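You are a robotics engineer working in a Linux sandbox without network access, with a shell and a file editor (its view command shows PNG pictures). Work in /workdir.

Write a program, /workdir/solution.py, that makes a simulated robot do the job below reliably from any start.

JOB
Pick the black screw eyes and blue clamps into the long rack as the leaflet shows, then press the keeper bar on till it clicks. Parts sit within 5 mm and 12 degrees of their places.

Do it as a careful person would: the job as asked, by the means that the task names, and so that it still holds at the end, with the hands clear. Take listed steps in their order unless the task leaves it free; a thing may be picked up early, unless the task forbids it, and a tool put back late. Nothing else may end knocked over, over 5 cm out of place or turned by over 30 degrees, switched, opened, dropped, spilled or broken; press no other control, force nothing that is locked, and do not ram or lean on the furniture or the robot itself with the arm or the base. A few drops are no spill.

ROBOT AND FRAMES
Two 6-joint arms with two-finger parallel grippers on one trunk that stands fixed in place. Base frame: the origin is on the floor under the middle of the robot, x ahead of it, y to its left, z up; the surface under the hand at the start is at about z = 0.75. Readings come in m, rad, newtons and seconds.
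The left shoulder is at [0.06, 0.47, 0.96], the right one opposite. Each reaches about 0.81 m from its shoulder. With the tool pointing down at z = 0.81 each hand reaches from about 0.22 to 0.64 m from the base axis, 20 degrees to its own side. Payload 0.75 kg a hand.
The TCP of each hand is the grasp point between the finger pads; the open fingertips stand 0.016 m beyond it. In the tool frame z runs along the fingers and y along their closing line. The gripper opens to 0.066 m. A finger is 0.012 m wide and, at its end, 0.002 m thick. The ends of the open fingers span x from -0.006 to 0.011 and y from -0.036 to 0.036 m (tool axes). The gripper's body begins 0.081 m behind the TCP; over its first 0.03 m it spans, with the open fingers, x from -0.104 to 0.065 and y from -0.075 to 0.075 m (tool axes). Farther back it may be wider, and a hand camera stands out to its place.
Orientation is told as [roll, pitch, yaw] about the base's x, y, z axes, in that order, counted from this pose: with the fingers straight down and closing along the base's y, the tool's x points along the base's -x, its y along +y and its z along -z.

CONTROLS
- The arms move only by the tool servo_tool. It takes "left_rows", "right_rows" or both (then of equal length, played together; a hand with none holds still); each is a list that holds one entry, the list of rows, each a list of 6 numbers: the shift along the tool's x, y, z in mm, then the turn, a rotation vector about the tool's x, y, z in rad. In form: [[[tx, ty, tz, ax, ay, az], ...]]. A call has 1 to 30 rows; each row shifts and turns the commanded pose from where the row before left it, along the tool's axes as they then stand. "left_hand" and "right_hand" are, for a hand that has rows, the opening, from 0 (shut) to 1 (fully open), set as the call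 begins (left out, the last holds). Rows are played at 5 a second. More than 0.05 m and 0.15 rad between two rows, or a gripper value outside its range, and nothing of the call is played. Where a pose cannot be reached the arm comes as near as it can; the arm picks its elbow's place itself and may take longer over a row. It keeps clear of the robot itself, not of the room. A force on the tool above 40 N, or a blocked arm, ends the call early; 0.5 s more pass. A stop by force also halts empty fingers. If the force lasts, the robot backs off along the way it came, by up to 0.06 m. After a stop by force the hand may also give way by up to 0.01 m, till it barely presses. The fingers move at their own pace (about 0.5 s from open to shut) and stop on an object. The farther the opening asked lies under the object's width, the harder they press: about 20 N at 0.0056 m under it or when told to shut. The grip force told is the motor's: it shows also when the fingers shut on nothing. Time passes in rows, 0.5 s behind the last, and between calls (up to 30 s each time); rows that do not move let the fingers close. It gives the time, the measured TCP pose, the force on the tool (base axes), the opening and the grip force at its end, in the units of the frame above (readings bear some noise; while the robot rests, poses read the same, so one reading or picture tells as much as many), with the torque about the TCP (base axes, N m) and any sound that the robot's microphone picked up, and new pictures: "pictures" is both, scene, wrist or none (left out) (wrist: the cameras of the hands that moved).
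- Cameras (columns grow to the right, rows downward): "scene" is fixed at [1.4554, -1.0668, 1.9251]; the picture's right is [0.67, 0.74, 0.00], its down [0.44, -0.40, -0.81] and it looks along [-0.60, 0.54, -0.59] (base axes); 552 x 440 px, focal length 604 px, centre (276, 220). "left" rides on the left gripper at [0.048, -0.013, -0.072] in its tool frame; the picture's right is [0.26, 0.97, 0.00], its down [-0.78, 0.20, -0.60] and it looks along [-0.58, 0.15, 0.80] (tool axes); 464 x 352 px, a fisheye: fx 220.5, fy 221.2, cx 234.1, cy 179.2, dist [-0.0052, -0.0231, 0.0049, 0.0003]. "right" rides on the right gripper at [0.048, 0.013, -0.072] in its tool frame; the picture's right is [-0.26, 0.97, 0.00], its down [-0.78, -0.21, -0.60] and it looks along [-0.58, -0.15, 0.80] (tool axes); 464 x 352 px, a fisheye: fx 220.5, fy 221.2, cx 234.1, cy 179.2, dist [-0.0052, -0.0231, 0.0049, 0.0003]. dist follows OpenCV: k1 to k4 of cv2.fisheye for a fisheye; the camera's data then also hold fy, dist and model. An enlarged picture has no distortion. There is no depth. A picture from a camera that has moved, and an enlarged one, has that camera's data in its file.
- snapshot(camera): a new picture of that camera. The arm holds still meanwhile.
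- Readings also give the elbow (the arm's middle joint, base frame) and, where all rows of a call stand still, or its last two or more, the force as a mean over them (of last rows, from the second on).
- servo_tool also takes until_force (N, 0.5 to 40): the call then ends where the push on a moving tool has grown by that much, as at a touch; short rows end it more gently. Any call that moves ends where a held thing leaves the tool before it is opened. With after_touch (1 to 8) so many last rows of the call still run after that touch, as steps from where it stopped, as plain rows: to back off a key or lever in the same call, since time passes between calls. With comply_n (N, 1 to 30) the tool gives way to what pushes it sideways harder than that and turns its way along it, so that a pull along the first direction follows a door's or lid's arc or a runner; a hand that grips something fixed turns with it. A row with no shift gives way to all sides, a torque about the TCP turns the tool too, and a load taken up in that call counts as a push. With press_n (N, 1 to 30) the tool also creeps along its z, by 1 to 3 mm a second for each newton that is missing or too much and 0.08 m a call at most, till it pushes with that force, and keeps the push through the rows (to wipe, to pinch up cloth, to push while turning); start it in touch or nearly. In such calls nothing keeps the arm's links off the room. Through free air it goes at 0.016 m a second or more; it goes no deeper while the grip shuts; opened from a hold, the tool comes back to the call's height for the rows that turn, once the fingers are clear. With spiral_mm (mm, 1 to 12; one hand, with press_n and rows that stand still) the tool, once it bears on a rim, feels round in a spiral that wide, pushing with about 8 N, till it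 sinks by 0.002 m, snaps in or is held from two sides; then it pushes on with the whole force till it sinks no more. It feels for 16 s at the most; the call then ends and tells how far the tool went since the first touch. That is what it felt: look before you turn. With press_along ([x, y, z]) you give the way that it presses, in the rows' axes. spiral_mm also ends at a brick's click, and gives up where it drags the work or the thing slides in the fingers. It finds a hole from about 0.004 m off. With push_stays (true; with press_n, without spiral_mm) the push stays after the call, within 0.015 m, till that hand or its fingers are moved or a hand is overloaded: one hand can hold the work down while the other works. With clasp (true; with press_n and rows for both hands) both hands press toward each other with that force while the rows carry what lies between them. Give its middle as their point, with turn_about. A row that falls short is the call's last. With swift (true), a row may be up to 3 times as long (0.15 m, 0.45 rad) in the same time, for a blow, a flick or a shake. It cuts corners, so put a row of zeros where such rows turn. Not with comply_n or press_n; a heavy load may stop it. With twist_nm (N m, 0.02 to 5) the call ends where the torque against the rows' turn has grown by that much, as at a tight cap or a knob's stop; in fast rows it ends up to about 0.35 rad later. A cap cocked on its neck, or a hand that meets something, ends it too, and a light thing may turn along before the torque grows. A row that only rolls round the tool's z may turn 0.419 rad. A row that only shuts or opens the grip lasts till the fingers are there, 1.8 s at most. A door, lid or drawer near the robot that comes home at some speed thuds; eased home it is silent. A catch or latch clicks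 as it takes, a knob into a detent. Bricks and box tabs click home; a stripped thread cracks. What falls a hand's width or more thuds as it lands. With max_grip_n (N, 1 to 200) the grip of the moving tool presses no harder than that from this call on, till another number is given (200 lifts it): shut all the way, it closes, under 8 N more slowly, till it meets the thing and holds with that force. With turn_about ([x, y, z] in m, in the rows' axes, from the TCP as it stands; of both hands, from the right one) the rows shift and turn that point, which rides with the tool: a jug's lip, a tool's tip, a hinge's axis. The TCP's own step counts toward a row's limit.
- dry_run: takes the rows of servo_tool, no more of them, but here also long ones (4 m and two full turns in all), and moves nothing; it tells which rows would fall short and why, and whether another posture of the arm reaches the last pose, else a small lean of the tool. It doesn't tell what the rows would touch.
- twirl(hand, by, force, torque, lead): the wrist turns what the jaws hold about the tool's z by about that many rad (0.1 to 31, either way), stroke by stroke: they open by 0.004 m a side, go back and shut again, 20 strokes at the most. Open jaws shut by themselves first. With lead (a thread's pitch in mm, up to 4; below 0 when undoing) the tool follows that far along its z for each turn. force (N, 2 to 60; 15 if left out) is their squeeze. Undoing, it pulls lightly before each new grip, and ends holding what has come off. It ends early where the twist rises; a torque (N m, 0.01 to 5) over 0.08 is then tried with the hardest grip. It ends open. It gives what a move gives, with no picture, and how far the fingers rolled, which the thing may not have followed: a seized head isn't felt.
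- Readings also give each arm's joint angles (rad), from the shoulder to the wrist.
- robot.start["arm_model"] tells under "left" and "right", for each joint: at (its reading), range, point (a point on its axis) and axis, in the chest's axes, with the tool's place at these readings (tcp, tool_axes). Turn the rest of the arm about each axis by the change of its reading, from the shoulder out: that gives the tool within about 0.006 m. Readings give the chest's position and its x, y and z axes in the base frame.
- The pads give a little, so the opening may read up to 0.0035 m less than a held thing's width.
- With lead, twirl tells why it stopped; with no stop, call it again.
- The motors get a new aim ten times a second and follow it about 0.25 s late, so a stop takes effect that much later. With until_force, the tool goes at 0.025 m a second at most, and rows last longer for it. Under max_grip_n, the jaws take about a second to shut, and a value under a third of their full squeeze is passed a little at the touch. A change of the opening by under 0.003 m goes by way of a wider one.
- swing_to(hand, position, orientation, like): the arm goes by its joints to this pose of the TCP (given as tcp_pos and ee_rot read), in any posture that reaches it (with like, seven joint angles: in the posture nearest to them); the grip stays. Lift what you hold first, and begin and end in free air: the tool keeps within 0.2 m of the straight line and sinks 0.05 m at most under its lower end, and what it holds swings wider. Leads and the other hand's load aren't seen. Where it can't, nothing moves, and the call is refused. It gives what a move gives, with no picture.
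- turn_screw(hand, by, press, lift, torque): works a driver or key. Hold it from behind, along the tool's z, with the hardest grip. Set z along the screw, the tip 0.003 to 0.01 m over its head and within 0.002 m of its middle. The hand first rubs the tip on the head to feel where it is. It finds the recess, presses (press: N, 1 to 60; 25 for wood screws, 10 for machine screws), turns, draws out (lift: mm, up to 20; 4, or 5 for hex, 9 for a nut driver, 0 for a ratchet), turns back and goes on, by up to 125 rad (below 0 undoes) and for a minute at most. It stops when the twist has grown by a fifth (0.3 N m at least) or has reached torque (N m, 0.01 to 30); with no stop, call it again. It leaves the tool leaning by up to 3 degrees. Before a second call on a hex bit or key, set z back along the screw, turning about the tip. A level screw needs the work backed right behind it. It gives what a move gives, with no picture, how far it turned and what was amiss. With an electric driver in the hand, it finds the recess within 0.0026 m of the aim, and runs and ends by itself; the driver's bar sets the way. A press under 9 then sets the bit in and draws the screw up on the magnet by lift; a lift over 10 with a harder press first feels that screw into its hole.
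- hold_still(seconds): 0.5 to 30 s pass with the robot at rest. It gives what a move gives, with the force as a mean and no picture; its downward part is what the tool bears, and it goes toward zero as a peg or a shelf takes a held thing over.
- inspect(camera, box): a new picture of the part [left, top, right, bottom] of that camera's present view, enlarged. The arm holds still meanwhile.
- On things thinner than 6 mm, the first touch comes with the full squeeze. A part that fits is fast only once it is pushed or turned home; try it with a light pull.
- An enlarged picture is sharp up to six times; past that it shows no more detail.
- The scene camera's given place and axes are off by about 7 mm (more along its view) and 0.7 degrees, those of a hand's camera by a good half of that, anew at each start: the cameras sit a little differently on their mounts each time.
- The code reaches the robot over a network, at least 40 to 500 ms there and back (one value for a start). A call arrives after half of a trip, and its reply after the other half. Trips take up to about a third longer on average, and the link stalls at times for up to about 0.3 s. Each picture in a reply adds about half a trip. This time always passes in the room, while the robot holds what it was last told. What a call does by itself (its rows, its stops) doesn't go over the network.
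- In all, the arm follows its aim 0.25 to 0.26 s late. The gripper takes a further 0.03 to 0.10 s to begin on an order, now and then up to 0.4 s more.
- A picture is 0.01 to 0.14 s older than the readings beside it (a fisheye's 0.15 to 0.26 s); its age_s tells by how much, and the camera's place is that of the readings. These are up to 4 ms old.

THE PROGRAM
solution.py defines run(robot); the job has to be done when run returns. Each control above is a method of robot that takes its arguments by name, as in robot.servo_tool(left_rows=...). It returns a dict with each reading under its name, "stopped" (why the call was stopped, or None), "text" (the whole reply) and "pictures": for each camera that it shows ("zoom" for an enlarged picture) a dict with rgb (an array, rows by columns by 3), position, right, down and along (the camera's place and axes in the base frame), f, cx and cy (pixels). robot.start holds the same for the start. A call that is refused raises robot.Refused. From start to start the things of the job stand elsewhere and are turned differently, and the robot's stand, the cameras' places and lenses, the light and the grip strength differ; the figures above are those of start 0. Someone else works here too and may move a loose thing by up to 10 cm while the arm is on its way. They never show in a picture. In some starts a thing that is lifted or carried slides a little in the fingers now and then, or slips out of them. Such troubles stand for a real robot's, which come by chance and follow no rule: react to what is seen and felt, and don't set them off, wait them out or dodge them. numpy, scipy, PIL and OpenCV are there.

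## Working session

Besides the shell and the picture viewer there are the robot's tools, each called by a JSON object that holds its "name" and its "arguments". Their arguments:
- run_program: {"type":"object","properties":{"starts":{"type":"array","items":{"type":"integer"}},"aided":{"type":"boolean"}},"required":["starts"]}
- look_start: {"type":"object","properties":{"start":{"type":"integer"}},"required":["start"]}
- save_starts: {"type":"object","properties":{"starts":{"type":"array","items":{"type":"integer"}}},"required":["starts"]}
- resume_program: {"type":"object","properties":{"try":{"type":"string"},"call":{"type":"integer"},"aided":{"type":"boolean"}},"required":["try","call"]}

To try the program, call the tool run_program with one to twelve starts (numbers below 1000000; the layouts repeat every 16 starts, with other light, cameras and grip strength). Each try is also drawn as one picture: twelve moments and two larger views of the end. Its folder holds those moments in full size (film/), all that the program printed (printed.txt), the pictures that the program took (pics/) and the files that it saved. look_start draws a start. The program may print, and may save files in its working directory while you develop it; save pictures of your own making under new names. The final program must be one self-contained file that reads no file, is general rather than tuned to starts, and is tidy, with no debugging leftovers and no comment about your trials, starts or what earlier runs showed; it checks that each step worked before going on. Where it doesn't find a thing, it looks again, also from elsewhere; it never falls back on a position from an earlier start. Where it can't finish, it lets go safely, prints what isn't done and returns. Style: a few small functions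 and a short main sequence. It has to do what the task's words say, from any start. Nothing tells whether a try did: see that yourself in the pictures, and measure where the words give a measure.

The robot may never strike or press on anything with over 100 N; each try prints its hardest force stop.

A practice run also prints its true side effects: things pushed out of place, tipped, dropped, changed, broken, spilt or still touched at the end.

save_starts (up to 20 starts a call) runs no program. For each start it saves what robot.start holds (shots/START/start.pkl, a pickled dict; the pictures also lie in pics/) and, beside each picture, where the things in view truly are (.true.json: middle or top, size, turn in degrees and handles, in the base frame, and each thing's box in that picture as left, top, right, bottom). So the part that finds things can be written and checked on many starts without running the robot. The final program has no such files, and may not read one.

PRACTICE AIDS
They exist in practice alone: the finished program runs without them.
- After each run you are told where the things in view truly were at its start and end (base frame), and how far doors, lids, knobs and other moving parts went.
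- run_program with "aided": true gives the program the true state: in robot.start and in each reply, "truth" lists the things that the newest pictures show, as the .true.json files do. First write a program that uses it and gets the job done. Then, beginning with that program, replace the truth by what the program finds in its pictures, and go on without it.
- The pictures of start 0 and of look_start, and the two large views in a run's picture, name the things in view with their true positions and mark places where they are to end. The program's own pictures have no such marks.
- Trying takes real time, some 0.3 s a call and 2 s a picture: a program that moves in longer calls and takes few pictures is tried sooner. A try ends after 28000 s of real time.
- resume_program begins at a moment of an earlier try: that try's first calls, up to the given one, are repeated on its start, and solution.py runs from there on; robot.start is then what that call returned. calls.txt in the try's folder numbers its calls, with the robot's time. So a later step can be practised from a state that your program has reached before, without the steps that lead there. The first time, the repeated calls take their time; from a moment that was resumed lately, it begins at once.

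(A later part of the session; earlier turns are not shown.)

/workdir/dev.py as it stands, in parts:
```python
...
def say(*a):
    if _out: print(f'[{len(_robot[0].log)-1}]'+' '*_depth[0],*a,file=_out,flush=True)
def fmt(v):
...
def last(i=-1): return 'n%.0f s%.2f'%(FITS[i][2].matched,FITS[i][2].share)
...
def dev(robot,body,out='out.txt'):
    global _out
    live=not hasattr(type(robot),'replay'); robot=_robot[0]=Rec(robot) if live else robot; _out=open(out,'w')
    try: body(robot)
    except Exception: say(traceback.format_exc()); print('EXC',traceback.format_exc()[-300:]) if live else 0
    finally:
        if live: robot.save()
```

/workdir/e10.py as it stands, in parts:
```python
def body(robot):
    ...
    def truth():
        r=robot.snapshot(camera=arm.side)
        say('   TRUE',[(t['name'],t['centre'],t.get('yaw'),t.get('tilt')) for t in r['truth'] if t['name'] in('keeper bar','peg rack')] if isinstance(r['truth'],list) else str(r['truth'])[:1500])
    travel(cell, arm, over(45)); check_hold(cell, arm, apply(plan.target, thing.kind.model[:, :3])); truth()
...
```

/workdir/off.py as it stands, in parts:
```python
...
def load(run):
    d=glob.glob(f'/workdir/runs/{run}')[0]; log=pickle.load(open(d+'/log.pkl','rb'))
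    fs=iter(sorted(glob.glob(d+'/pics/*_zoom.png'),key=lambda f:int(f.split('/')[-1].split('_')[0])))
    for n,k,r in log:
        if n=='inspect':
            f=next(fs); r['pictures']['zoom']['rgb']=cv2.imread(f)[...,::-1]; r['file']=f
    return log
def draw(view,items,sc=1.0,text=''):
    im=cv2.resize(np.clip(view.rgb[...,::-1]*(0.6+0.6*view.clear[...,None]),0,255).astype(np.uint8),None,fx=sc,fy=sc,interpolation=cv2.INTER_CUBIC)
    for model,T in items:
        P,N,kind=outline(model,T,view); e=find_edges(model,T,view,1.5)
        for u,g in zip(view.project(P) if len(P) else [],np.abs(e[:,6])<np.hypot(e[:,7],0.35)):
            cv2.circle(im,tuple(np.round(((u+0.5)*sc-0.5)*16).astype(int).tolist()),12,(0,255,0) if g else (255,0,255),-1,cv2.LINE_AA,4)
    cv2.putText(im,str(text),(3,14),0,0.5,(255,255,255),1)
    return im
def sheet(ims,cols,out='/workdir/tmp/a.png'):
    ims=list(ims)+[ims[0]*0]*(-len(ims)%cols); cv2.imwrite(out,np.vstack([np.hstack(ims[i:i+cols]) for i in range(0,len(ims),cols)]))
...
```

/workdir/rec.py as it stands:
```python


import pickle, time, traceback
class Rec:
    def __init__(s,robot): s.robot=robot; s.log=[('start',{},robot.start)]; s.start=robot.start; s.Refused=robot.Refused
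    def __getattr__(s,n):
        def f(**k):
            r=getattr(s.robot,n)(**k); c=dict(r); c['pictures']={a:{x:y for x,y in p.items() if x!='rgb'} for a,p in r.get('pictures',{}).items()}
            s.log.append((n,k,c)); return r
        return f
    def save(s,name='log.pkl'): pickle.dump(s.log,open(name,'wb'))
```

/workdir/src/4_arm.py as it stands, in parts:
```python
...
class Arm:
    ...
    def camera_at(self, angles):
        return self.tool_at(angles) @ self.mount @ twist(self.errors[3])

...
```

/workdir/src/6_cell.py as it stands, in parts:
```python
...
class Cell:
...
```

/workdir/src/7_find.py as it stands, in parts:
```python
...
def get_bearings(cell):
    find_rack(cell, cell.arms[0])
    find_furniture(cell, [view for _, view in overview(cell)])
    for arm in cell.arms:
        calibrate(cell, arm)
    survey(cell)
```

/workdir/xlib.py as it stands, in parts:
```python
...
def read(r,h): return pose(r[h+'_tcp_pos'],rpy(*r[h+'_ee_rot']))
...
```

{"name": "run_program", "arguments": {"starts": [9,8], "aided": true}}

```text
start 9: the program ran to its end; ended at 234 s after 157 calls; force stops 0; side effects: none; picture: runs/016_start9/film.png
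truly, at the start (base frame, m): peg rack middle [0.438, 0.13, 0.789], turned -90.0 degrees; black screw eye middle [0.332, 0.256, 0.764], turned 141.0 degrees; black screw eye middle [0.377, 0.474, 0.753], turned 6.0 degrees; black screw eye middle [0.307, 0.086, 0.764], turned -47.0 degrees; blue spring clamp middle [0.417, -0.12, 0.767], turned -171.0 degrees; blue spring clamp middle [0.329, -0.092, 0.767], turned -90.0 degrees; blue spring clamp middle [0.487, -0.086, 0.767], turned -28.0 degrees; keeper bar middle [0.475, 0.05, 0.775], turned -90.0 degrees; clamp lever middle [0.313, -0.093, 0.767], turned to -0.0 degrees (shut 0.0, open 27.0); clamp lever middle [0.414, -0.105, 0.767], turned to -0.0 degrees (shut 0.0, open 27.0); clamp lever middle [0.481, -0.101, 0.767], turned to -0.0 degrees (shut 0.0, open 27.0); test pad middle [0.39, 0.13, 0.755], turned -90.0 degrees; clamp tray middle [0.562, 0.36, 0.766], turned -90.0 degrees; rack leaflet middle [0.4, -0.419, 0.883], turned -94.0 degrees; screw eye middle [0.696, -0.116, 0.793], turned -74.0 degrees; spring clamp middle [0.697, -0.009, 0.796], turned 60.0 degrees
truly, at the end (base frame, m): peg rack middle [0.437, 0.131, 0.789], turned -90.0 degrees; black screw eye middle [0.332, 0.256, 0.764], turned 141.0 degrees; black screw eye middle [0.377, 0.474, 0.753], turned 6.0 degrees; black screw eye middle [0.307, 0.086, 0.764], turned -47.0 degrees; blue spring clamp middle [0.417, -0.12, 0.767], turned -171.0 degrees; blue spring clamp middle [0.329, -0.092, 0.767], turned -90.0 degrees; blue spring clamp middle [0.487, -0.086, 0.767], turned -28.0 degrees; keeper bar middle [0.462, 0.219, 0.815], turned 90.0 degrees; test pad middle [0.39, 0.13, 0.755], turned -90.0 degrees; clamp tray middle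 [0.562, 0.36, 0.766], turned -90.0 degrees; eye tray middle [0.562, 0.515, 0.766], turned -90.0 degrees; rack leaflet middle [0.4, -0.419, 0.883], turned -94.0 degrees; clamp lever middle [0.481, -0.101, 0.767], turned to -0.0 degrees (shut 0.0, open 27.0); clamp lever middle [0.414, -0.105, 0.767], turned to -0.0 degrees (shut 0.0, open 27.0); clamp lever middle [0.314, -0.093, 0.767], turned to -0.0 degrees (shut 0.0, open 27.0); foam pad middle [0.735, -0.042, 0.77]
truly, parts that move: clamp lever turns from 0 (shut) to 27 (open) degrees: -0 at the start, -0 to -0 on the way, -0 at the end; clamp lever turns from 0 (shut) to 27 (open) degrees: -0 at the start, -0 to -0 on the way, -0 at the end; clamp lever turns from 0 (shut) to 27 (open) degrees: -0 at the start, -0 to -0 on the way, -0 at the end; clamp lever turns from 0 (shut) to 27 (open) degrees: -0 at the start, -0 to -0 on the way, -0 at the end; clamp lever turns from 0 (shut) to 27 (open) degrees: -0 at the start, -0 to -0 on the way, -0 at the end

start 8: the program ran to its end; ended at 208 s after 179 calls; force stops 0; side effects: none; picture: runs/016_start8/film.png
truly, at the start (base frame, m): peg rack middle [0.438, 0.18, 0.789], turned -90.0 degrees; black screw eye middle [0.441, 0.449, 0.764], turned 52.0 degrees; black screw eye middle [0.309, 0.409, 0.764], turned -98.0 degrees; black screw eye middle [0.464, -0.095, 0.764], turned 170.0 degrees; blue spring clamp middle [0.31, 0.039, 0.767], turned -176.0 degrees; blue spring clamp middle [0.307, 0.193, 0.767], turned 34.0 degrees; blue spring clamp middle [0.358, -0.077, 0.767], turned -1.0 degrees; keeper bar middle [0.475, 0.1, 0.775], turned -90.0 degrees; clamp lever middle [0.308, 0.054, 0.767], turned to -0.0 degrees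 (shut 0.0, open 27.0); clamp lever middle [0.358, -0.093, 0.767], turned to -0.0 degrees (shut 0.0, open 27.0); clamp lever middle [0.316, 0.18, 0.767], turned to -0.0 degrees (shut 0.0, open 27.0); test pad middle [0.39, 0.18, 0.755], turned -90.0 degrees; clamp tray middle [0.562, 0.41, 0.766], turned -90.0 degrees; eye tray middle [0.562, 0.565, 0.766], turned -90.0 degrees; rack leaflet middle [0.381, -0.387, 0.883], turned -92.0 degrees; spring clamp middle [0.697, 0.04, 0.796], turned 60.0 degrees
truly, at the end (base frame, m): peg rack middle [0.429, 0.182, 0.789], turned -89.0 degrees; black screw eye middle [0.441, 0.449, 0.764], turned 52.0 degrees; black screw eye middle [0.309, 0.408, 0.764], turned -98.0 degrees; black screw eye middle [0.464, -0.095, 0.764], turned 170.0 degrees; blue spring clamp middle [0.31, 0.038, 0.767], turned -176.0 degrees; blue spring clamp middle [0.307, 0.193, 0.767], turned 34.0 degrees; blue spring clamp middle [0.358, -0.077, 0.767], turned -1.0 degrees; keeper bar middle [0.511, 0.269, 0.759], turned -90.0 degrees; test pad middle [0.39, 0.18, 0.755], turned -90.0 degrees; clamp tray middle [0.562, 0.41, 0.766], turned -90.0 degrees; clamp lever middle [0.316, 0.18, 0.767], turned to -0.0 degrees (shut 0.0, open 27.0); rack leaflet middle [0.381, -0.387, 0.883], turned -92.0 degrees; clamp lever middle [0.309, 0.054, 0.767], turned to -0.0 degrees (shut 0.0, open 27.0); eye tray middle [0.562, 0.565, 0.766], turned -90.0 degrees; spring clamp middle [0.697, 0.04, 0.796], turned 60.0 degrees; clamp lever middle [0.711, 0.033, 0.796], turned to -0.0 degrees (shut 0.0, open 27.0)
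truly, parts that move: clamp lever turns from 0 (shut) to 27 (open) degrees: -0 at the start, -0 to -0 on the way, -0 at the end; clamp lever turns from 0 (shut) to 27 (open) degrees: -0 at the start, -0 to -0 on the way, -0 at the end; clamp lever turns from 0 (shut) to 27 (open) degrees: -0 at the start, -0 to -0 on the way, -0 at the end; clamp lever turns from 0 (shut) to 27 (open) degrees: -0 at the start, -0 to -0 on the way, -0 at the end; clamp lever turns from 0 (shut) to 27 (open) degrees: -0 at the start, -0 to -0 on the way, -0 at the end; clamp lever turns from 0 (shut) to 27 (open) degrees: -0 at the start, -0 to -0 on the way, -0 at the end
EXC on.py", line 977, in body
    let_go(arm,30); examine(cell,arm,thing,arm.tool)
                    ~~~~~~~^^^^^^^^^^^^^^^^^^^^^^^^^
  File "solution.py", line 822, in examine
    raise Failed(f"a {thing.kind.name} is no longer where it was")
<run_path>.Failed: a keeper bar is no longer where it was
```

```bash
cd /workdir && for s in 9 8; do grep -c . runs/016_start$s/out.txt; awk '/survey/{f=1} f' runs/016_start$s/out.txt | grep -v 'settle\|NO fit\|joints allow\|picture' | sed -e "s/'keeper bar'/B/; s/'peg rack'/R/" | awk '/check_hold/{c++; if(c%3) next} 1' | cut -c1-150; done
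```

```text
114
[45] survey
[50]  identify bar [480.1  48.7 764. ] ok fit<473.9 44.0 771.3|-90.7 1.2 -0.8> n150 s0.96 
[51]  identify clamp [316.3 -95.3 764. ] ok fit<317.2 -95.3 761.0|-91.4 2.9 12.2> n53 s0.61 
[52]  identify clamp [ 390.8 -121.2  764. ] ok fit<411.5 -117.2 764.0|-171.9 -1.6 -0.8> n82 s0.93 
[54]  identify eye [291.6  95.7 764. ] ok fit<289.7 98.9 766.6|134.5 -8.1 3.1> n97 s0.78 
[56]  identify eye [348.6 238.9 764. ] ok fit<352.1 234.0 766.2|-40.2 -0.6 -0.7> n92 s0.73 
[80]  identify eye [368.2 459.4 764. ] ok fit<358.9 463.2 760.8|-176.2 0.9 2.5> n119 s0.95 
[87]  identify clamp [ 464.8 -101.4  764. ] ok fit<477.8 -100.0 763.4|-29.4 3.0 -0.4> n71 s0.77 
[94]  find_furniture leaflet<387.4 -422.6 751.3|-5.4 0.0 -0.2> pad<389.8 125.6 737.1|-1.2 0.1 0.2> foam<732.3 -58.3 760.0|-1.1 0.0 0.0> 
[94] rack <436.9 125.2 767.0|-1.3 0.0 0.0>
[94] plan_move plan 0.8 L grip<8.0 0.0 -3.1|-0.0 -10.0 -0.0> to<464.8 212.6 815.0|-91.3 0.0 0.0> 
[98] identify bar [473.9  44.  771.3] ok fit<471.7 43.2 773.0|88.7 -0.1 0.3> n280 s0.93 
[98] plan_move plan 0.4 L grip<8.0 -0.3 -4.0|0.0 0.0 -5.0> to<465.3 212.0 815.0|-91.3 0.0 0.0> 
[98] pick L bar<471.7 43.2 773.0|88.7 -0.1 0.3>
[110]    TRUE [(R, [0.438, 0.13, 0.789], -90.0, 0), (B, [0.462, 0.219, 0.864], 90.0, 3)]
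[110] OFFSET (0, 6, 0)
[113] check_hold w17.7 grip<7.8 0.2 -6.0|-0.2 1.0 0.4> n126 s0.98 rack n188 s0.61 
[113] misfit 6.08 <-6.0 -0.5 16.0|0.1 0.0 -0.7> 
[114] chest axes: [[1.0, 0.0, 0.0002], [0.0, 1.0, 0.0], [-0.0002, 
[115] misfit 6.13 <-5.7 2.0 9.4|0.2 -0.3 0.2> 
[116]    TRUE [(R, [0.438, 0.13, 0.789], -90.0, 0), (B, [0.465, 0.225, 0.825], 90.0, 3)]
[116] OFFSET (0, 4, 0)
[119] misfit 4.26 <-4.2 0.0 13.4|-0.2 -0.1 0.0> 
[120] chest axes: [[1.0, 0.0, 0.0002], [0.0, 1.0, 0.0], [-0.0002, 
[121] check_hold w17.7 grip<7.8 0.2 -6.2|-0.2 1.3 0.8> n126 s0.98 rack n183 s0.60 
[121] misfit 3.17 <-3.0 0.9 9.2|0.0 -0.4 0.4> 
[122]    TRUE [(R, [0.438, 0.13, 0.789], -90.0, 0), (B, [0.464, 0.222, 0.825], 90.0, 3)]
[122] OFFSET (0, -3, 0)
[125] misfit 2.96 <2.8 -0.6 14.2|0.1 0.1 -0.5> 
[126] chest axes: [[1.0, 0.0, 0.0001], [0.0, 1.0, 0.0], [-0.0001, 
[127] misfit 3.76 <2.8 2.2 8.2|0.0 -0.2 1.8> 
[128]    TRUE [(R, [0.438, 0.13, 0.789], -90.0, 0), (B, [0.465, 0.217, 0.823], 90.0, 3)]
[128] OFFSET (0, 2, 0)
[132] check_hold w17.7 grip<7.7 0.3 -6.2|-0.2 1.3 0.8> n125 s0.98 rack n182 s0.59 
[132] misfit 1.90 <-1.3 1.1 14.2|0.1 -0.1 -1.2> 
[133] chest axes: [[1.0, 0.0, 0.0002], [0.0, 1.0, 0.0], [-0.0002, 
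[134] misfit 3.48 <-2.6 2.1 9.4|0.1 -0.3 -0.2> 
[135]    TRUE [(R, [0.437, 0.13, 0.789], -90.0, 0), (B, [0.464, 0.222, 0.825], 90.0, 2)]
[135] OFFSET (0, -2, 0)
[138] misfit 2.41 <2.4 0.2 13.1|-0.1 0.3 1.3> 
[139] chest axes: [[1.0, 0.0, 0.0002], [0.0, 1.0, 0.0], [-0.0002, 
[140] check_hold w17.7 grip<7.7 0.3 -6.2|-0.2 1.2 0.9> n127 s0.99 rack n183 s0.59 
[140] misfit 4.29 <4.2 0.3 9.3|-0.1 -0.3 -0.9> 
[141]    TRUE [(R, [0.437, 0.13, 0.789], -90.0, 0), (B, [0.462, 0.215, 0.825], 90.0, 1)]
[141] OFFSET (0, 0, 0)
[145] misfit 0.22 <-0.0 0.0 13.8|-0.1 0.0 -0.3> 
[146] chest axes: [[1.0, 0.0, 0.0], [0.0, 1.0, 0.0], [0.0, 0.0, 1.
[147] misfit 0.97 <0.5 0.5 3.8|0.1 -0.1 1.7> 
[148]    TRUE [(R, [0.437, 0.13, 0.789], -90.0, 0), (B, [0.462, 0.219, 0.819], 90.0, 2)]
[149] 2 ['time: 224.4', 'heard: snap'] [2.5, -1.4, 6.3] <464.7 206.8 823.9|88.9 -1.0 -1.4> snap
[150] check_hold w17.7 grip<7.7 0.3 -6.2|-0.2 1.1 1.2> n126 s0.99 rack n167 s0.56 
[150] misfit 1.37 <1.0 0.7 -0.4|0.1 -0.1 0.2> 
[151]    TRUE [(R, [0.437, 0.131, 0.789], -90.0, 0), (B, [0.462, 0.219, 0.815], 90.0, 2)]
[151] let_go L 30
[157] identify bar [464.9 211.2 814.6] ok fit<464.8 211.2 814.6|89.2 0.3 2.4> n284 s1.00 
145
[45] survey
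[48]  identify bar [479.6 115.2 764. ] ok fit<459.5 96.6 794.1|-88.5 3.5 -2.3> n148 s0.95 
[50]  identify clamp [291.8 200.5 764. ] ok fit<295.3 187.3 784.3|33.6 -1.7 -0.6> n74 s0.77 
[51]  identify clamp [274.8  50.1 764. ] ok fit<292.2 43.5 784.6|179.4 14.6 -37.7> n76 s0.80 
[52]  identify clamp [335.7 -92.5 764. ] ok fit<348.6 -90.6 766.0|-1.2 2.5 -2.1> n57 s0.64 
[61]  identify bar [480.  116.7 764. ] ok fit<461.1 99.7 794.2|91.5 -4.2 2.7> n151 s0.96 
[62]  identify clamp [274.2  51.4 764. ] ok fit<294.1 51.5 773.4|-178.1 5.1 -34.5> n81 s0.81 
[67]  identify eye [ 480.4 -105.7  764. ] ok fit<475.9 -100.8 776.5|-9.6 -2.6 4.2> n100 s0.80 
[73]  identify eye [302.5 424.2 764. ] ok fit<303.9 438.5 760.9|81.7 -0.5 0.6> n121 s0.97 
[87]  identify bar [475.2 110.7 764. ] ok fit<470.0 96.9 767.9|89.3 1.2 1.6> n150 s0.96 
[95]  find_furniture leaflet<368.3 -392.9 752.1|-1.7 -0.1 0.2> pad<382.6 181.4 737.8|-0.2 0.2 0.3> foam<728.2 1.5 759.9|0.1 0.0 -0.0> 
[95] rack <430.3 182.2 767.0|-0.2 0.0 0.0>
[95] plan_move plan 0.1 L grip<8.0 0.0 -4.0|0.0 0.0 -0.0> to<456.6 270.1 815.0|-90.2 0.0 0.0> 
[99] identify bar [459.5  96.6 794.1] ok fit<466.0 101.6 773.0|-90.4 0.4 -1.6> n299 s0.99 
[99] plan_move plan 0.0 L grip<8.0 0.0 -4.0|0.0 0.0 -0.0> to<456.5 269.8 815.0|-90.2 0.0 0.0> 
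[99] pick L bar<466.0 101.6 773.0|-90.4 0.4 -1.6>
[115]    TRUE [(R, [0.435, 0.18, 0.789], -91.0, 0), (B, [0.464, 0.268, 0.865], -91.0, 1)]
[115] OFFSET (6, 0, 0)
[119] check_hold w17.5 grip<8.2 0.4 -4.8|-0.5 1.7 -1.3> n74 s0.99 rack n209 s0.58 
[119] misfit 6.47 <0.0 6.4 15.6|-0.0 -0.2 -0.2> 
[120] chest axes: [[1.0, 0.0, 0.0001], [0.0, 1.0, 0.0], [-0.0001, 
[121] misfit 7.14 <0.2 7.0 7.0|0.1 -1.0 -0.0> 
[122]    TRUE [(R, [0.435, 0.18, 0.789], -91.0, 0), (B, [0.47, 0.268, 0.825], -90.0, 1)]
[122] OFFSET (4, 0, 0)
[125] misfit 3.78 <-0.4 3.6 14.8|-0.1 0.0 -0.2> 
[126] chest axes: [[1.0, 0.0, 0.0001], [0.0, 1.0, 0.0], [-0.0001, 
[127] check_hold w17.5 grip<8.3 0.4 -4.7|-0.5 2.8 -0.6> n80 s1.00 rack n201 s0.60 
[127] misfit 5.35 <0.8 5.2 7.1|0.0 -0.4 0.4> 
[128]    TRUE [(R, [0.435, 0.18, 0.789], -91.0, 0), (B, [0.468, 0.267, 0.825], -91.0, 1)]
[128] OFFSET (-3, 0, 0)
[130] misfit 3.36 <-0.2 -3.3 13.1|-0.1 0.3 0.1> 
[131] chest axes: [[1.0, 0.0, 0.0], [0.0, 1.0, 0.0], [0.0, 0.0, 1.
[132] misfit 2.50 <-1.3 -2.1 2.8|0.0 -0.3 -0.4> 
[133]    TRUE [(R, [0.435, 0.181, 0.789], -91.0, 0), (B, [0.461, 0.269, 0.821], -91.0, 1)]
[133] OFFSET (2, 0, 0)
[137] check_hold w17.5 grip<8.3 0.5 -4.7|-0.5 2.8 -0.5> n80 s0.99 rack n214 s0.62 
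[137] misfit 3.24 <0.4 3.1 15.8|-0.1 -0.0 0.1> 
[138] chest axes: [[1.0, 0.0, 0.0002], [0.0, 1.0, 0.0], [-0.0002, 
[139] misfit 4.60 <0.9 4.1 6.9|-0.3 -0.6 0.3> 
[140]    TRUE [(R, [0.433, 0.181, 0.789], -90.0, 0), (B, [0.465, 0.267, 0.825], -91.0, 0)]
[140] OFFSET (-2, 0, 0)
[145] misfit 2.11 <-0.0 -2.0 14.2|-0.1 0.1 -0.0> 
[146] chest axes: [[1.0, 0.0, 0.0], [0.0, 1.0, 0.0], [0.0, 0.0, 1.
[147] check_hold w17.5 grip<8.3 0.5 -4.7|-0.4 3.4 -0.3> n79 s1.00 rack n198 s0.67 
[147] misfit 2.13 <-0.1 -2.0 1.9|-0.1 -0.3 -0.2> 
[148]    TRUE [(R, [0.433, 0.181, 0.789], -90.0, 0), (B, [0.459, 0.268, 0.82], -90.0, 1)]
[148] OFFSET (0, 0, 0)
[152] misfit 2.24 <0.7 1.7 15.2|-0.3 -0.1 0.3> 
[153] chest axes: [[1.0, 0.0, 0.0001], [0.0, 1.0, 0.0], [-0.0001, 
[154] misfit 3.03 <1.4 2.5 7.4|-0.1 -0.1 0.4> 
[155]    TRUE [(R, [0.431, 0.182, 0.789], -90.0, 0), (B, [0.462, 0.267, 0.825], -90.0, 1)]
[156] 2 ['time: 186.5'] [-0.3, 1.0, 5.4] <456.8 262.6 833.4|89.6 -3.2 0.2> None
[157] check_hold w17.5 grip<8.3 0.5 -4.7|-0.4 3.4 -0.6> n80 s0.98 rack n203 s0.62 
[157] misfit 3.22 <1.6 2.7 7.4|-0.0 -0.2 0.4> 
[158]    TRUE [(R, [0.431, 0.182, 0.789], -90.0, 0), (B, [0.461, 0.267, 0.825], -90.0, 1)]
[159] 5 ['time: 189.2'] [0.3, 0.9, 7.7] <457.0 262.5 833.3|89.6 -3.1 0.1> None
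[160] misfit 3.76 <1.8 3.0 7.3|-0.2 -0.4 0.5> 
[161]    TRUE [(R, [0.432, 0.182, 0.789], -90.0, 0), (B, [0.462, 0.267, 0.825], -90.0, 0)]
[162] 10 ['time: 192.0'] [1.1, -0.9, 11.9] <457.4 262.2 833.0|89.6 -3.0 -0.0> None
[163] misfit 4.40 <2.0 3.5 6.9|-0.3 -0.7 0.6> 
[164]    TRUE [(R, [0.432, 0.182, 0.789], -90.0, 0), (B, [0.462, 0.267, 0.825], -90.0, 0)]
[165] 15 ['time: 194.8'] [-1.5, 1.2, 17.4] <457.9 261.8 833.0|89.6 -3.0 -0.2> None
[166] check_hold w17.5 grip<8.3 0.5 -4.7|-0.3 3.6 -0.6> n80 s0.99 rack n198 s0.59 
[166] misfit 4.97 <2.3 3.9 6.9|-0.3 -0.7 0.8> 
[167]    TRUE [(R, [0.432, 0.182, 0.789], -90.0, 0), (B, [0.462, 0.267, 0.825], -90.0, 0)]
[168] 20 ['time: 197.5'] [-2.7, 1.4, 21.4] <458.7 261.7 832.7|89.5 -2.9 -0.5> None
[169] misfit 5.63 <2.4 4.4 6.7|-0.4 -0.6 1.0> 
[170]    TRUE [(R, [0.432, 0.181, 0.789], -90.0, 0), (B, [0.463, 0.266, 0.825], -90.0, 1)]
[171] 25 ['time: 200.3'] [-2.0, 1.5, 27.2] <459.7 260.8 832.7|89.5 -2.7 -0.9> None
[172] misfit 6.37 <3.0 5.0 6.3|-0.4 -0.8 0.6> 
[173]    TRUE [(R, [0.433, 0.181, 0.789], -90.0, 0), (B, [0.464, 0.266, 0.825], -90.0, 0)]
[173] let_go L 30
[179] Traceback (most recent call last):
  File "solution.py", line 950, in dev
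    try: body(robot)
         ~~~~^^^^^^^
  File "solution.py", line 977, in body
    let_go(arm,30); examine(cell,arm,thing,arm.tool)
                    ~~~~~~~^^^^^^^^^^^^^^^^^^^^^^^^^
  File "solution.py", line 822, in examine
    raise Failed(f"a {thing.kind.name} is no longer where it was")
<run_path>.Failed: a keeper bar is no longer where it was
```

```bash
cd /workdir
cat > rep.py <<'E'
from off import *
class Replay:
    replay=True
    class Refused(Exception): pass
    def __init__(s,run): s.all=load(run); s.start=s.all[0][2]; s.log=[s.all[0]]
    def __getattr__(s,n):
        def f(**k):
            if len(s.log)>=min(len(s.all),STOP[0]): raise EOFError
            c=s.all[len(s.log)]
            if c[0]!=n:
                if n=='inspect':
                    while s.all[len(s.log)][0]!='inspect':
                        c=s.all[len(s.log)]; s.log.append(c)
                        for a in cell.arms:
                            if a.side+'_rows' in c[1]: a.reply=c[2]
                    c=s.all[len(s.log)]
                else: return next(x[2] for x in s.log[::-1] if x[0]=='servo_tool')
            s.log.append(c); return c[2]
        return f
STOP=[10**9]
exec(open('/workdir/rec.py').read()); exec(open('/workdir/dev.py').read())
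E
cat > an15.py <<'E'
exec(open('rep.py').read())
KEEP=1000
_learn=Cell.learn; L=[]
def learn(self,arm,view,model,where):
    a=arm.tool; r0=self.state[:3].copy(); c0=arm.camera_at(arm.angles); r=_learn(self,arm,view,model,where)
    L.append((len(_robot[0].log)-1,arm.side,view,model,where()))
    say('learn',arm.side[0],r,last(),'tool',fmt(arm.tool),'d',(arm.tool-a)[:3,3].round(1),'rack',self.state[:3].round(2)); return r
Cell.learn=learn
def body(robot):
    global cell
    cell=Cell(robot); get_bearings(cell)
dev(Replay(sys.argv[1]),body,'tmp/o.txt')
ims=[draw(v,[(m,T)],0.72,f'{i} {s}') for i,s,v,m,T in L if s==sys.argv[2]][:16]
sheet(ims,4)
E
python an15.py 016_start8 right; grep -v "learn l" tmp/o.txt | cut -c1-150 | head -70
```

```text
[5] Traceback (most recent call last):
  File "<string>", line 50, in dev
  File "/workdir/an15.py", line 11, in body
    cell=Cell(robot); get_bearings(cell)
                      ~~~~~~~~~~~~^^^^^^
  File "/workdir/src/7_find.py", line 111, in get_bearings
    find_rack(cell, cell.arms[0])
    ~~~~~~~~~^^^^^^^^^^^^^^^^^^^^
  File "/workdir/src/7_find.py", line 43, in find_rack
    view = look_down(cell, arm, x, y, 330)
  File "/workdir/src/7_find.py", line 37, in look_down
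    return cell.look(arm, (x, y, PAD_Z), margin)
           ~~~~~~~~~^^^^^^^^^^^^^^^^^^^^^^^^^^^^
  File "/workdir/src/6_cell.py", line 54, in look
    view.shows_rack = self.learn(arm, view, RACK_MODEL, lambda: self.rack)
                      ~~~~~~~~~~^^^^^^^^^^^^^^^^^^^^^^^^^^^^^^^^^^^^^^^^^^
  File "/workdir/an15.py", line 7, in learn
    say('learn',arm.side[0],r,last(),'tool',fmt(arm.tool),'d',(arm.tool-a)[:3,3].round(1),'rack',self.state[:3].round(2)); return r
                              ~~~~^^
  File "<string>", line 39, in last
IndexError: list index out of range
Traceback (most recent call last):
  File "/workdir/an15.py", line 14, in <module>
    sheet(ims,4)
    ~~~~~^^^^^^^
  File "/workdir/off.py", line 20, in sheet
    ims=list(ims)+[ims[0]*0]*(-len(ims)%cols); cv2.imwrite(out,np.vstack([np.hstack(ims[i:i+cols]) for i in range(0,len(ims),cols)]))
                   ~~~^^^
IndexError: list index out of range
```

View /workdir/tmp/a.png

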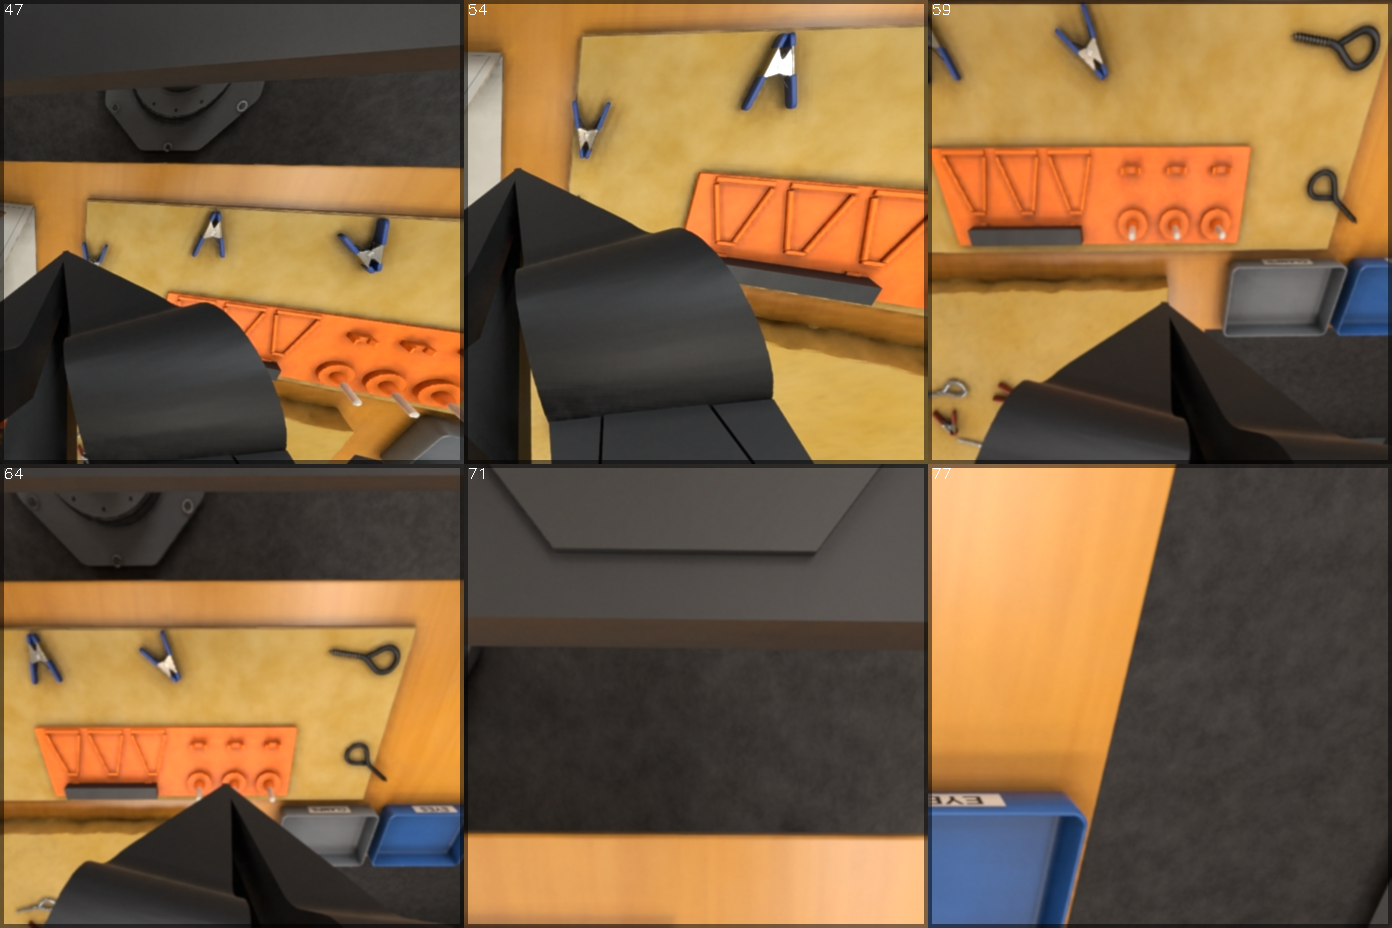

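```bash
cd /workdir && sed -i '1s/.*/exec(open("\/workdir\/off.py").read())/' rep.py && python an15.py 016_start8 right; grep -v "learn l" tmp/o.txt | cut -c1-140 | head -50
```

```text
[6] find_rack <431.9 175.1 767.0|-1.0 0.0 0.0>n605 s0.90 
[9] learn r False n218 s0.32 tool <302.5 -86.0 1091.4|15.2 0.8 -1.2> d [0. 0. 0.] rack [431.86 175.09  -0.02]
[11] learn r True n266 s0.39 tool <343.0 -112.8 1117.5|12.7 -10.6 -2.2> d [ -4.3 -19.1  24.3] rack [436.35 182.31  -0.  ]
[20] find_furniture leaflet<391.2 -369.4 752.5|0.3 -0.0 0.1> pad<392.5 175.4 737.1|0.1 0.1 0.3> foam<738.7 -3.5 759.7|0.3 -0.0 0.0> 
[20] calibrate L
[32] calibrate R
[35]  learn r True n265 s0.46 tool <372.2 87.4 884.5|-0.8 -10.8 21.1> d [ -7.4  13.8 -21.1] rack [430.54 184.2   -0.  ]
[36]  learn r True n248 s0.47 tool <373.5 87.5 887.1|-1.4 -9.9 21.6> d [1.4 0.1 2.6] rack [428.23 181.41  -0.01]
[36]  learn r False n4 s0.06 tool <373.5 87.5 887.1|-1.4 -9.9 21.6> d [0. 0. 0.] rack [428.23 181.41  -0.01]
[38]  learn r False n106 s0.17 tool <401.2 89.6 872.3|62.7 -25.7 0.3> d [0. 0. 0.] rack [428.23 181.41  -0.01]
[39]  learn r False n110 s0.22 tool <401.2 89.6 872.3|62.7 -25.7 0.3> d [0. 0. 0.] rack [428.23 181.41  -0.01]
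[39]  learn r False n15 s0.23 tool <401.2 89.6 872.3|62.7 -25.7 0.3> d [0. 0. 0.] rack [428.23 181.41  -0.01]
[41]  learn r True n234 s0.57 tool <391.1 81.4 883.2|129.4 -10.5 -22.8> d [-1.5 -4.2 -8.8] rack [434.03 190.5    0.01]
[42]  learn r True n281 s0.84 tool <389.1 79.7 881.6|129.3 -9.9 -22.4> d [-2.  -1.7 -1.5] rack [432.49 187.34   0.01]
[42]  learn r True n54 s0.90 tool <388.2 78.7 879.6|128.8 -10.2 -22.3> d [-0.9 -1.  -2. ] rack [430.64 185.13   0.  ]
[44]  learn r True n299 s0.67 tool <398.6 87.3 884.5|-66.0 16.5 19.7> d [ 1.3  0.4 -0.3] rack [430.83 184.84   0.01]
[45]  learn r True n244 s0.79 tool <399.0 87.6 885.0|-66.0 16.3 19.6> d [0.4 0.3 0.5] rack [430.91 184.56   0.01]
[45]  learn r True n40 s0.61 tool <399.0 87.5 884.9|-66.3 16.4 19.5> d [-0.  -0.  -0.1] rack [430.91 184.49   0.01]
[45] survey
[47]  learn r True n282 s0.41 tool <301.3 -78.8 1103.5|14.7 -0.8 0.9> d [-0.8  0.2 -1.7] rack [428.85 182.88   0.  ]
[48]  learn r True n176 s0.44 tool <300.4 -80.0 1104.0|14.5 -0.8 0.8> d [-0.9 -1.2  0.5] rack [428.2  182.66  -0.  ]
[48]  identify bar [479.6 115.2 764. ] ok fit<459.5 96.6 794.1|-88.5 3.5 -2.3> n148 s0.95 
[49]  learn r False n0 s0.00 tool <300.4 -80.0 1104.0|14.5 -0.8 0.8> d [0. 0. 0.] rack [428.2  182.66  -0.  ]
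[49]  identify bar [ 691.4 -420.3  764. ] NO fit<682.4 -438.3 764.0|90.0 0.0 0.0> n0 s0.00 
[50]  learn r True n141 s0.71 tool <300.4 -80.0 1104.0|14.6 -0.8 0.8> d [-0.1  0.  -0. ] rack [428.13 182.6   -0.  ]
[50]  identify clamp [291.8 200.5 764. ] ok fit<295.3 187.3 784.3|33.6 -1.7 -0.6> n74 s0.77 
[51]  learn r False n0 s0.00 tool <300.4 -80.0 1104.0|14.6 -0.8 0.8> d [0. 0. 0.] rack [428.13 182.6   -0.  ]
[51]  identify clamp [274.8  50.1 764. ] ok fit<292.2 43.5 784.6|179.4 14.6 -37.7> n76 s0.80 
[52]  learn r False n0 s0.00 tool <300.4 -80.0 1104.0|14.6 -0.8 0.8> d [0. 0. 0.] rack [428.13 182.6   -0.  ]
[52]  identify clamp [335.7 -92.5 764. ] ok fit<348.6 -90.6 766.0|-1.2 2.5 -2.1> n57 s0.64 
[53]  learn r False n0 s0.00 tool <300.4 -80.0 1104.0|14.6 -0.8 0.8> d [0. 0. 0.] rack [428.13 182.6   -0.  ]
[53]  identify eye [ 279.6 -265.   764. ] NO fit<285.7 -294.7 765.0|-93.5 5.2 53.0> n22 s0.18 
[54]  learn r False n0 s0.00 tool <300.4 -80.0 1104.0|14.6 -0.8 0.8> d [0. 0. 0.] rack [428.13 182.6   -0.  ]
[54]  identify eye [ 319.6 -286.1  764. ] NO fit<308.8 -272.0 763.5|100.1 -3.6 -2.2> n7 s0.06 
[55]  learn r False n0 s0.00 tool <300.4 -80.0 1104.0|14.6 -0.8 0.8> d [0. 0. 0.] rack [428.13 182.6   -0.  ]
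[55]  identify eye [ 377.3 -245.7  764. ] NO fit<381.7 -243.7 764.0|160.0 0.0 -40.0> n0 s0.00 
[56]  learn r False n0 s0.00 tool <300.4 -80.0 1104.0|14.6 -0.8 0.8> d [0. 0. 0.] rack [428.13 182.6   -0.  ]
[56]  identify eye [ 466.9 -104.7  764. ] NO fit<480.9 -104.2 765.1|-10.5 -3.7 -2.3> n53 s0.68 
[57]  learn r False n0 s0.00 tool <300.4 -80.0 1104.0|14.6 -0.8 0.8> d [0. 0. 0.] rack [428.13 182.6   -0.  ]
[57]  identify eye [ 614.6 -358.2  764. ] NO fit<634.3 -366.1 764.0|-20.0 0.0 40.0> n0 s0.00 
[58]  learn r False n0 s0.00 tool <300.4 -80.0 1104.0|14.6 -0.8 0.8> d [0. 0. 0.] rack [428.13 182.6   -0.  ]
[58]  identify eye [ 691.4 -420.3  764. ] NO fit<667.4 -461.8 764.0|-90.0 0.0 -40.0> n0 s0.00 
[60]  learn r True n294 s0.43 tool <339.6 -83.7 1088.4|15.3 -10.6 -2.8> d [-0.8 -0.  -1.6] rack [429.05 182.44  -0.  ]
[61]  learn r True n209 s0.43 tool <339.7 -84.5 1089.4|15.3 -10.7 -2.9> d [ 0.1 -0.8  0.9] rack [429.02 183.22  -0.  ]
[61]  identify bar [480.  116.7 764. ] ok fit<461.1 99.7 794.2|91.5 -4.2 2.7> n151 s0.96 
[62]  learn r True n267 s0.39 tool <339.8 -84.5 1089.2|15.3 -10.7 -2.9> d [ 0.1 -0.  -0.2] rack [428.97 183.32  -0.  ]
[62]  identify clamp [274.2  51.4 764. ] ok fit<294.1 51.5 773.4|-178.1 5.1 -34.5> n81 s0.81 
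[63]  learn r False n0 s0.00 tool <339.8 -84.5 1089.2|15.3 -10.7 -2.9> d [0. 0. 0.] rack [428.97 183.32  -0.  ]
[63]  identify clamp [639.2 590.2 764. ] NO fit<616.2 578.9 764.0|10.0 0.0 -30.0> n0 s0.00 
[64]  learn r False n0 s0.00 tool <339.8 -84.5 1089.2|15.3 -10.7 -2.9> d [0. 0. 0.] rack [428.97 183.32  -0.  ]
```

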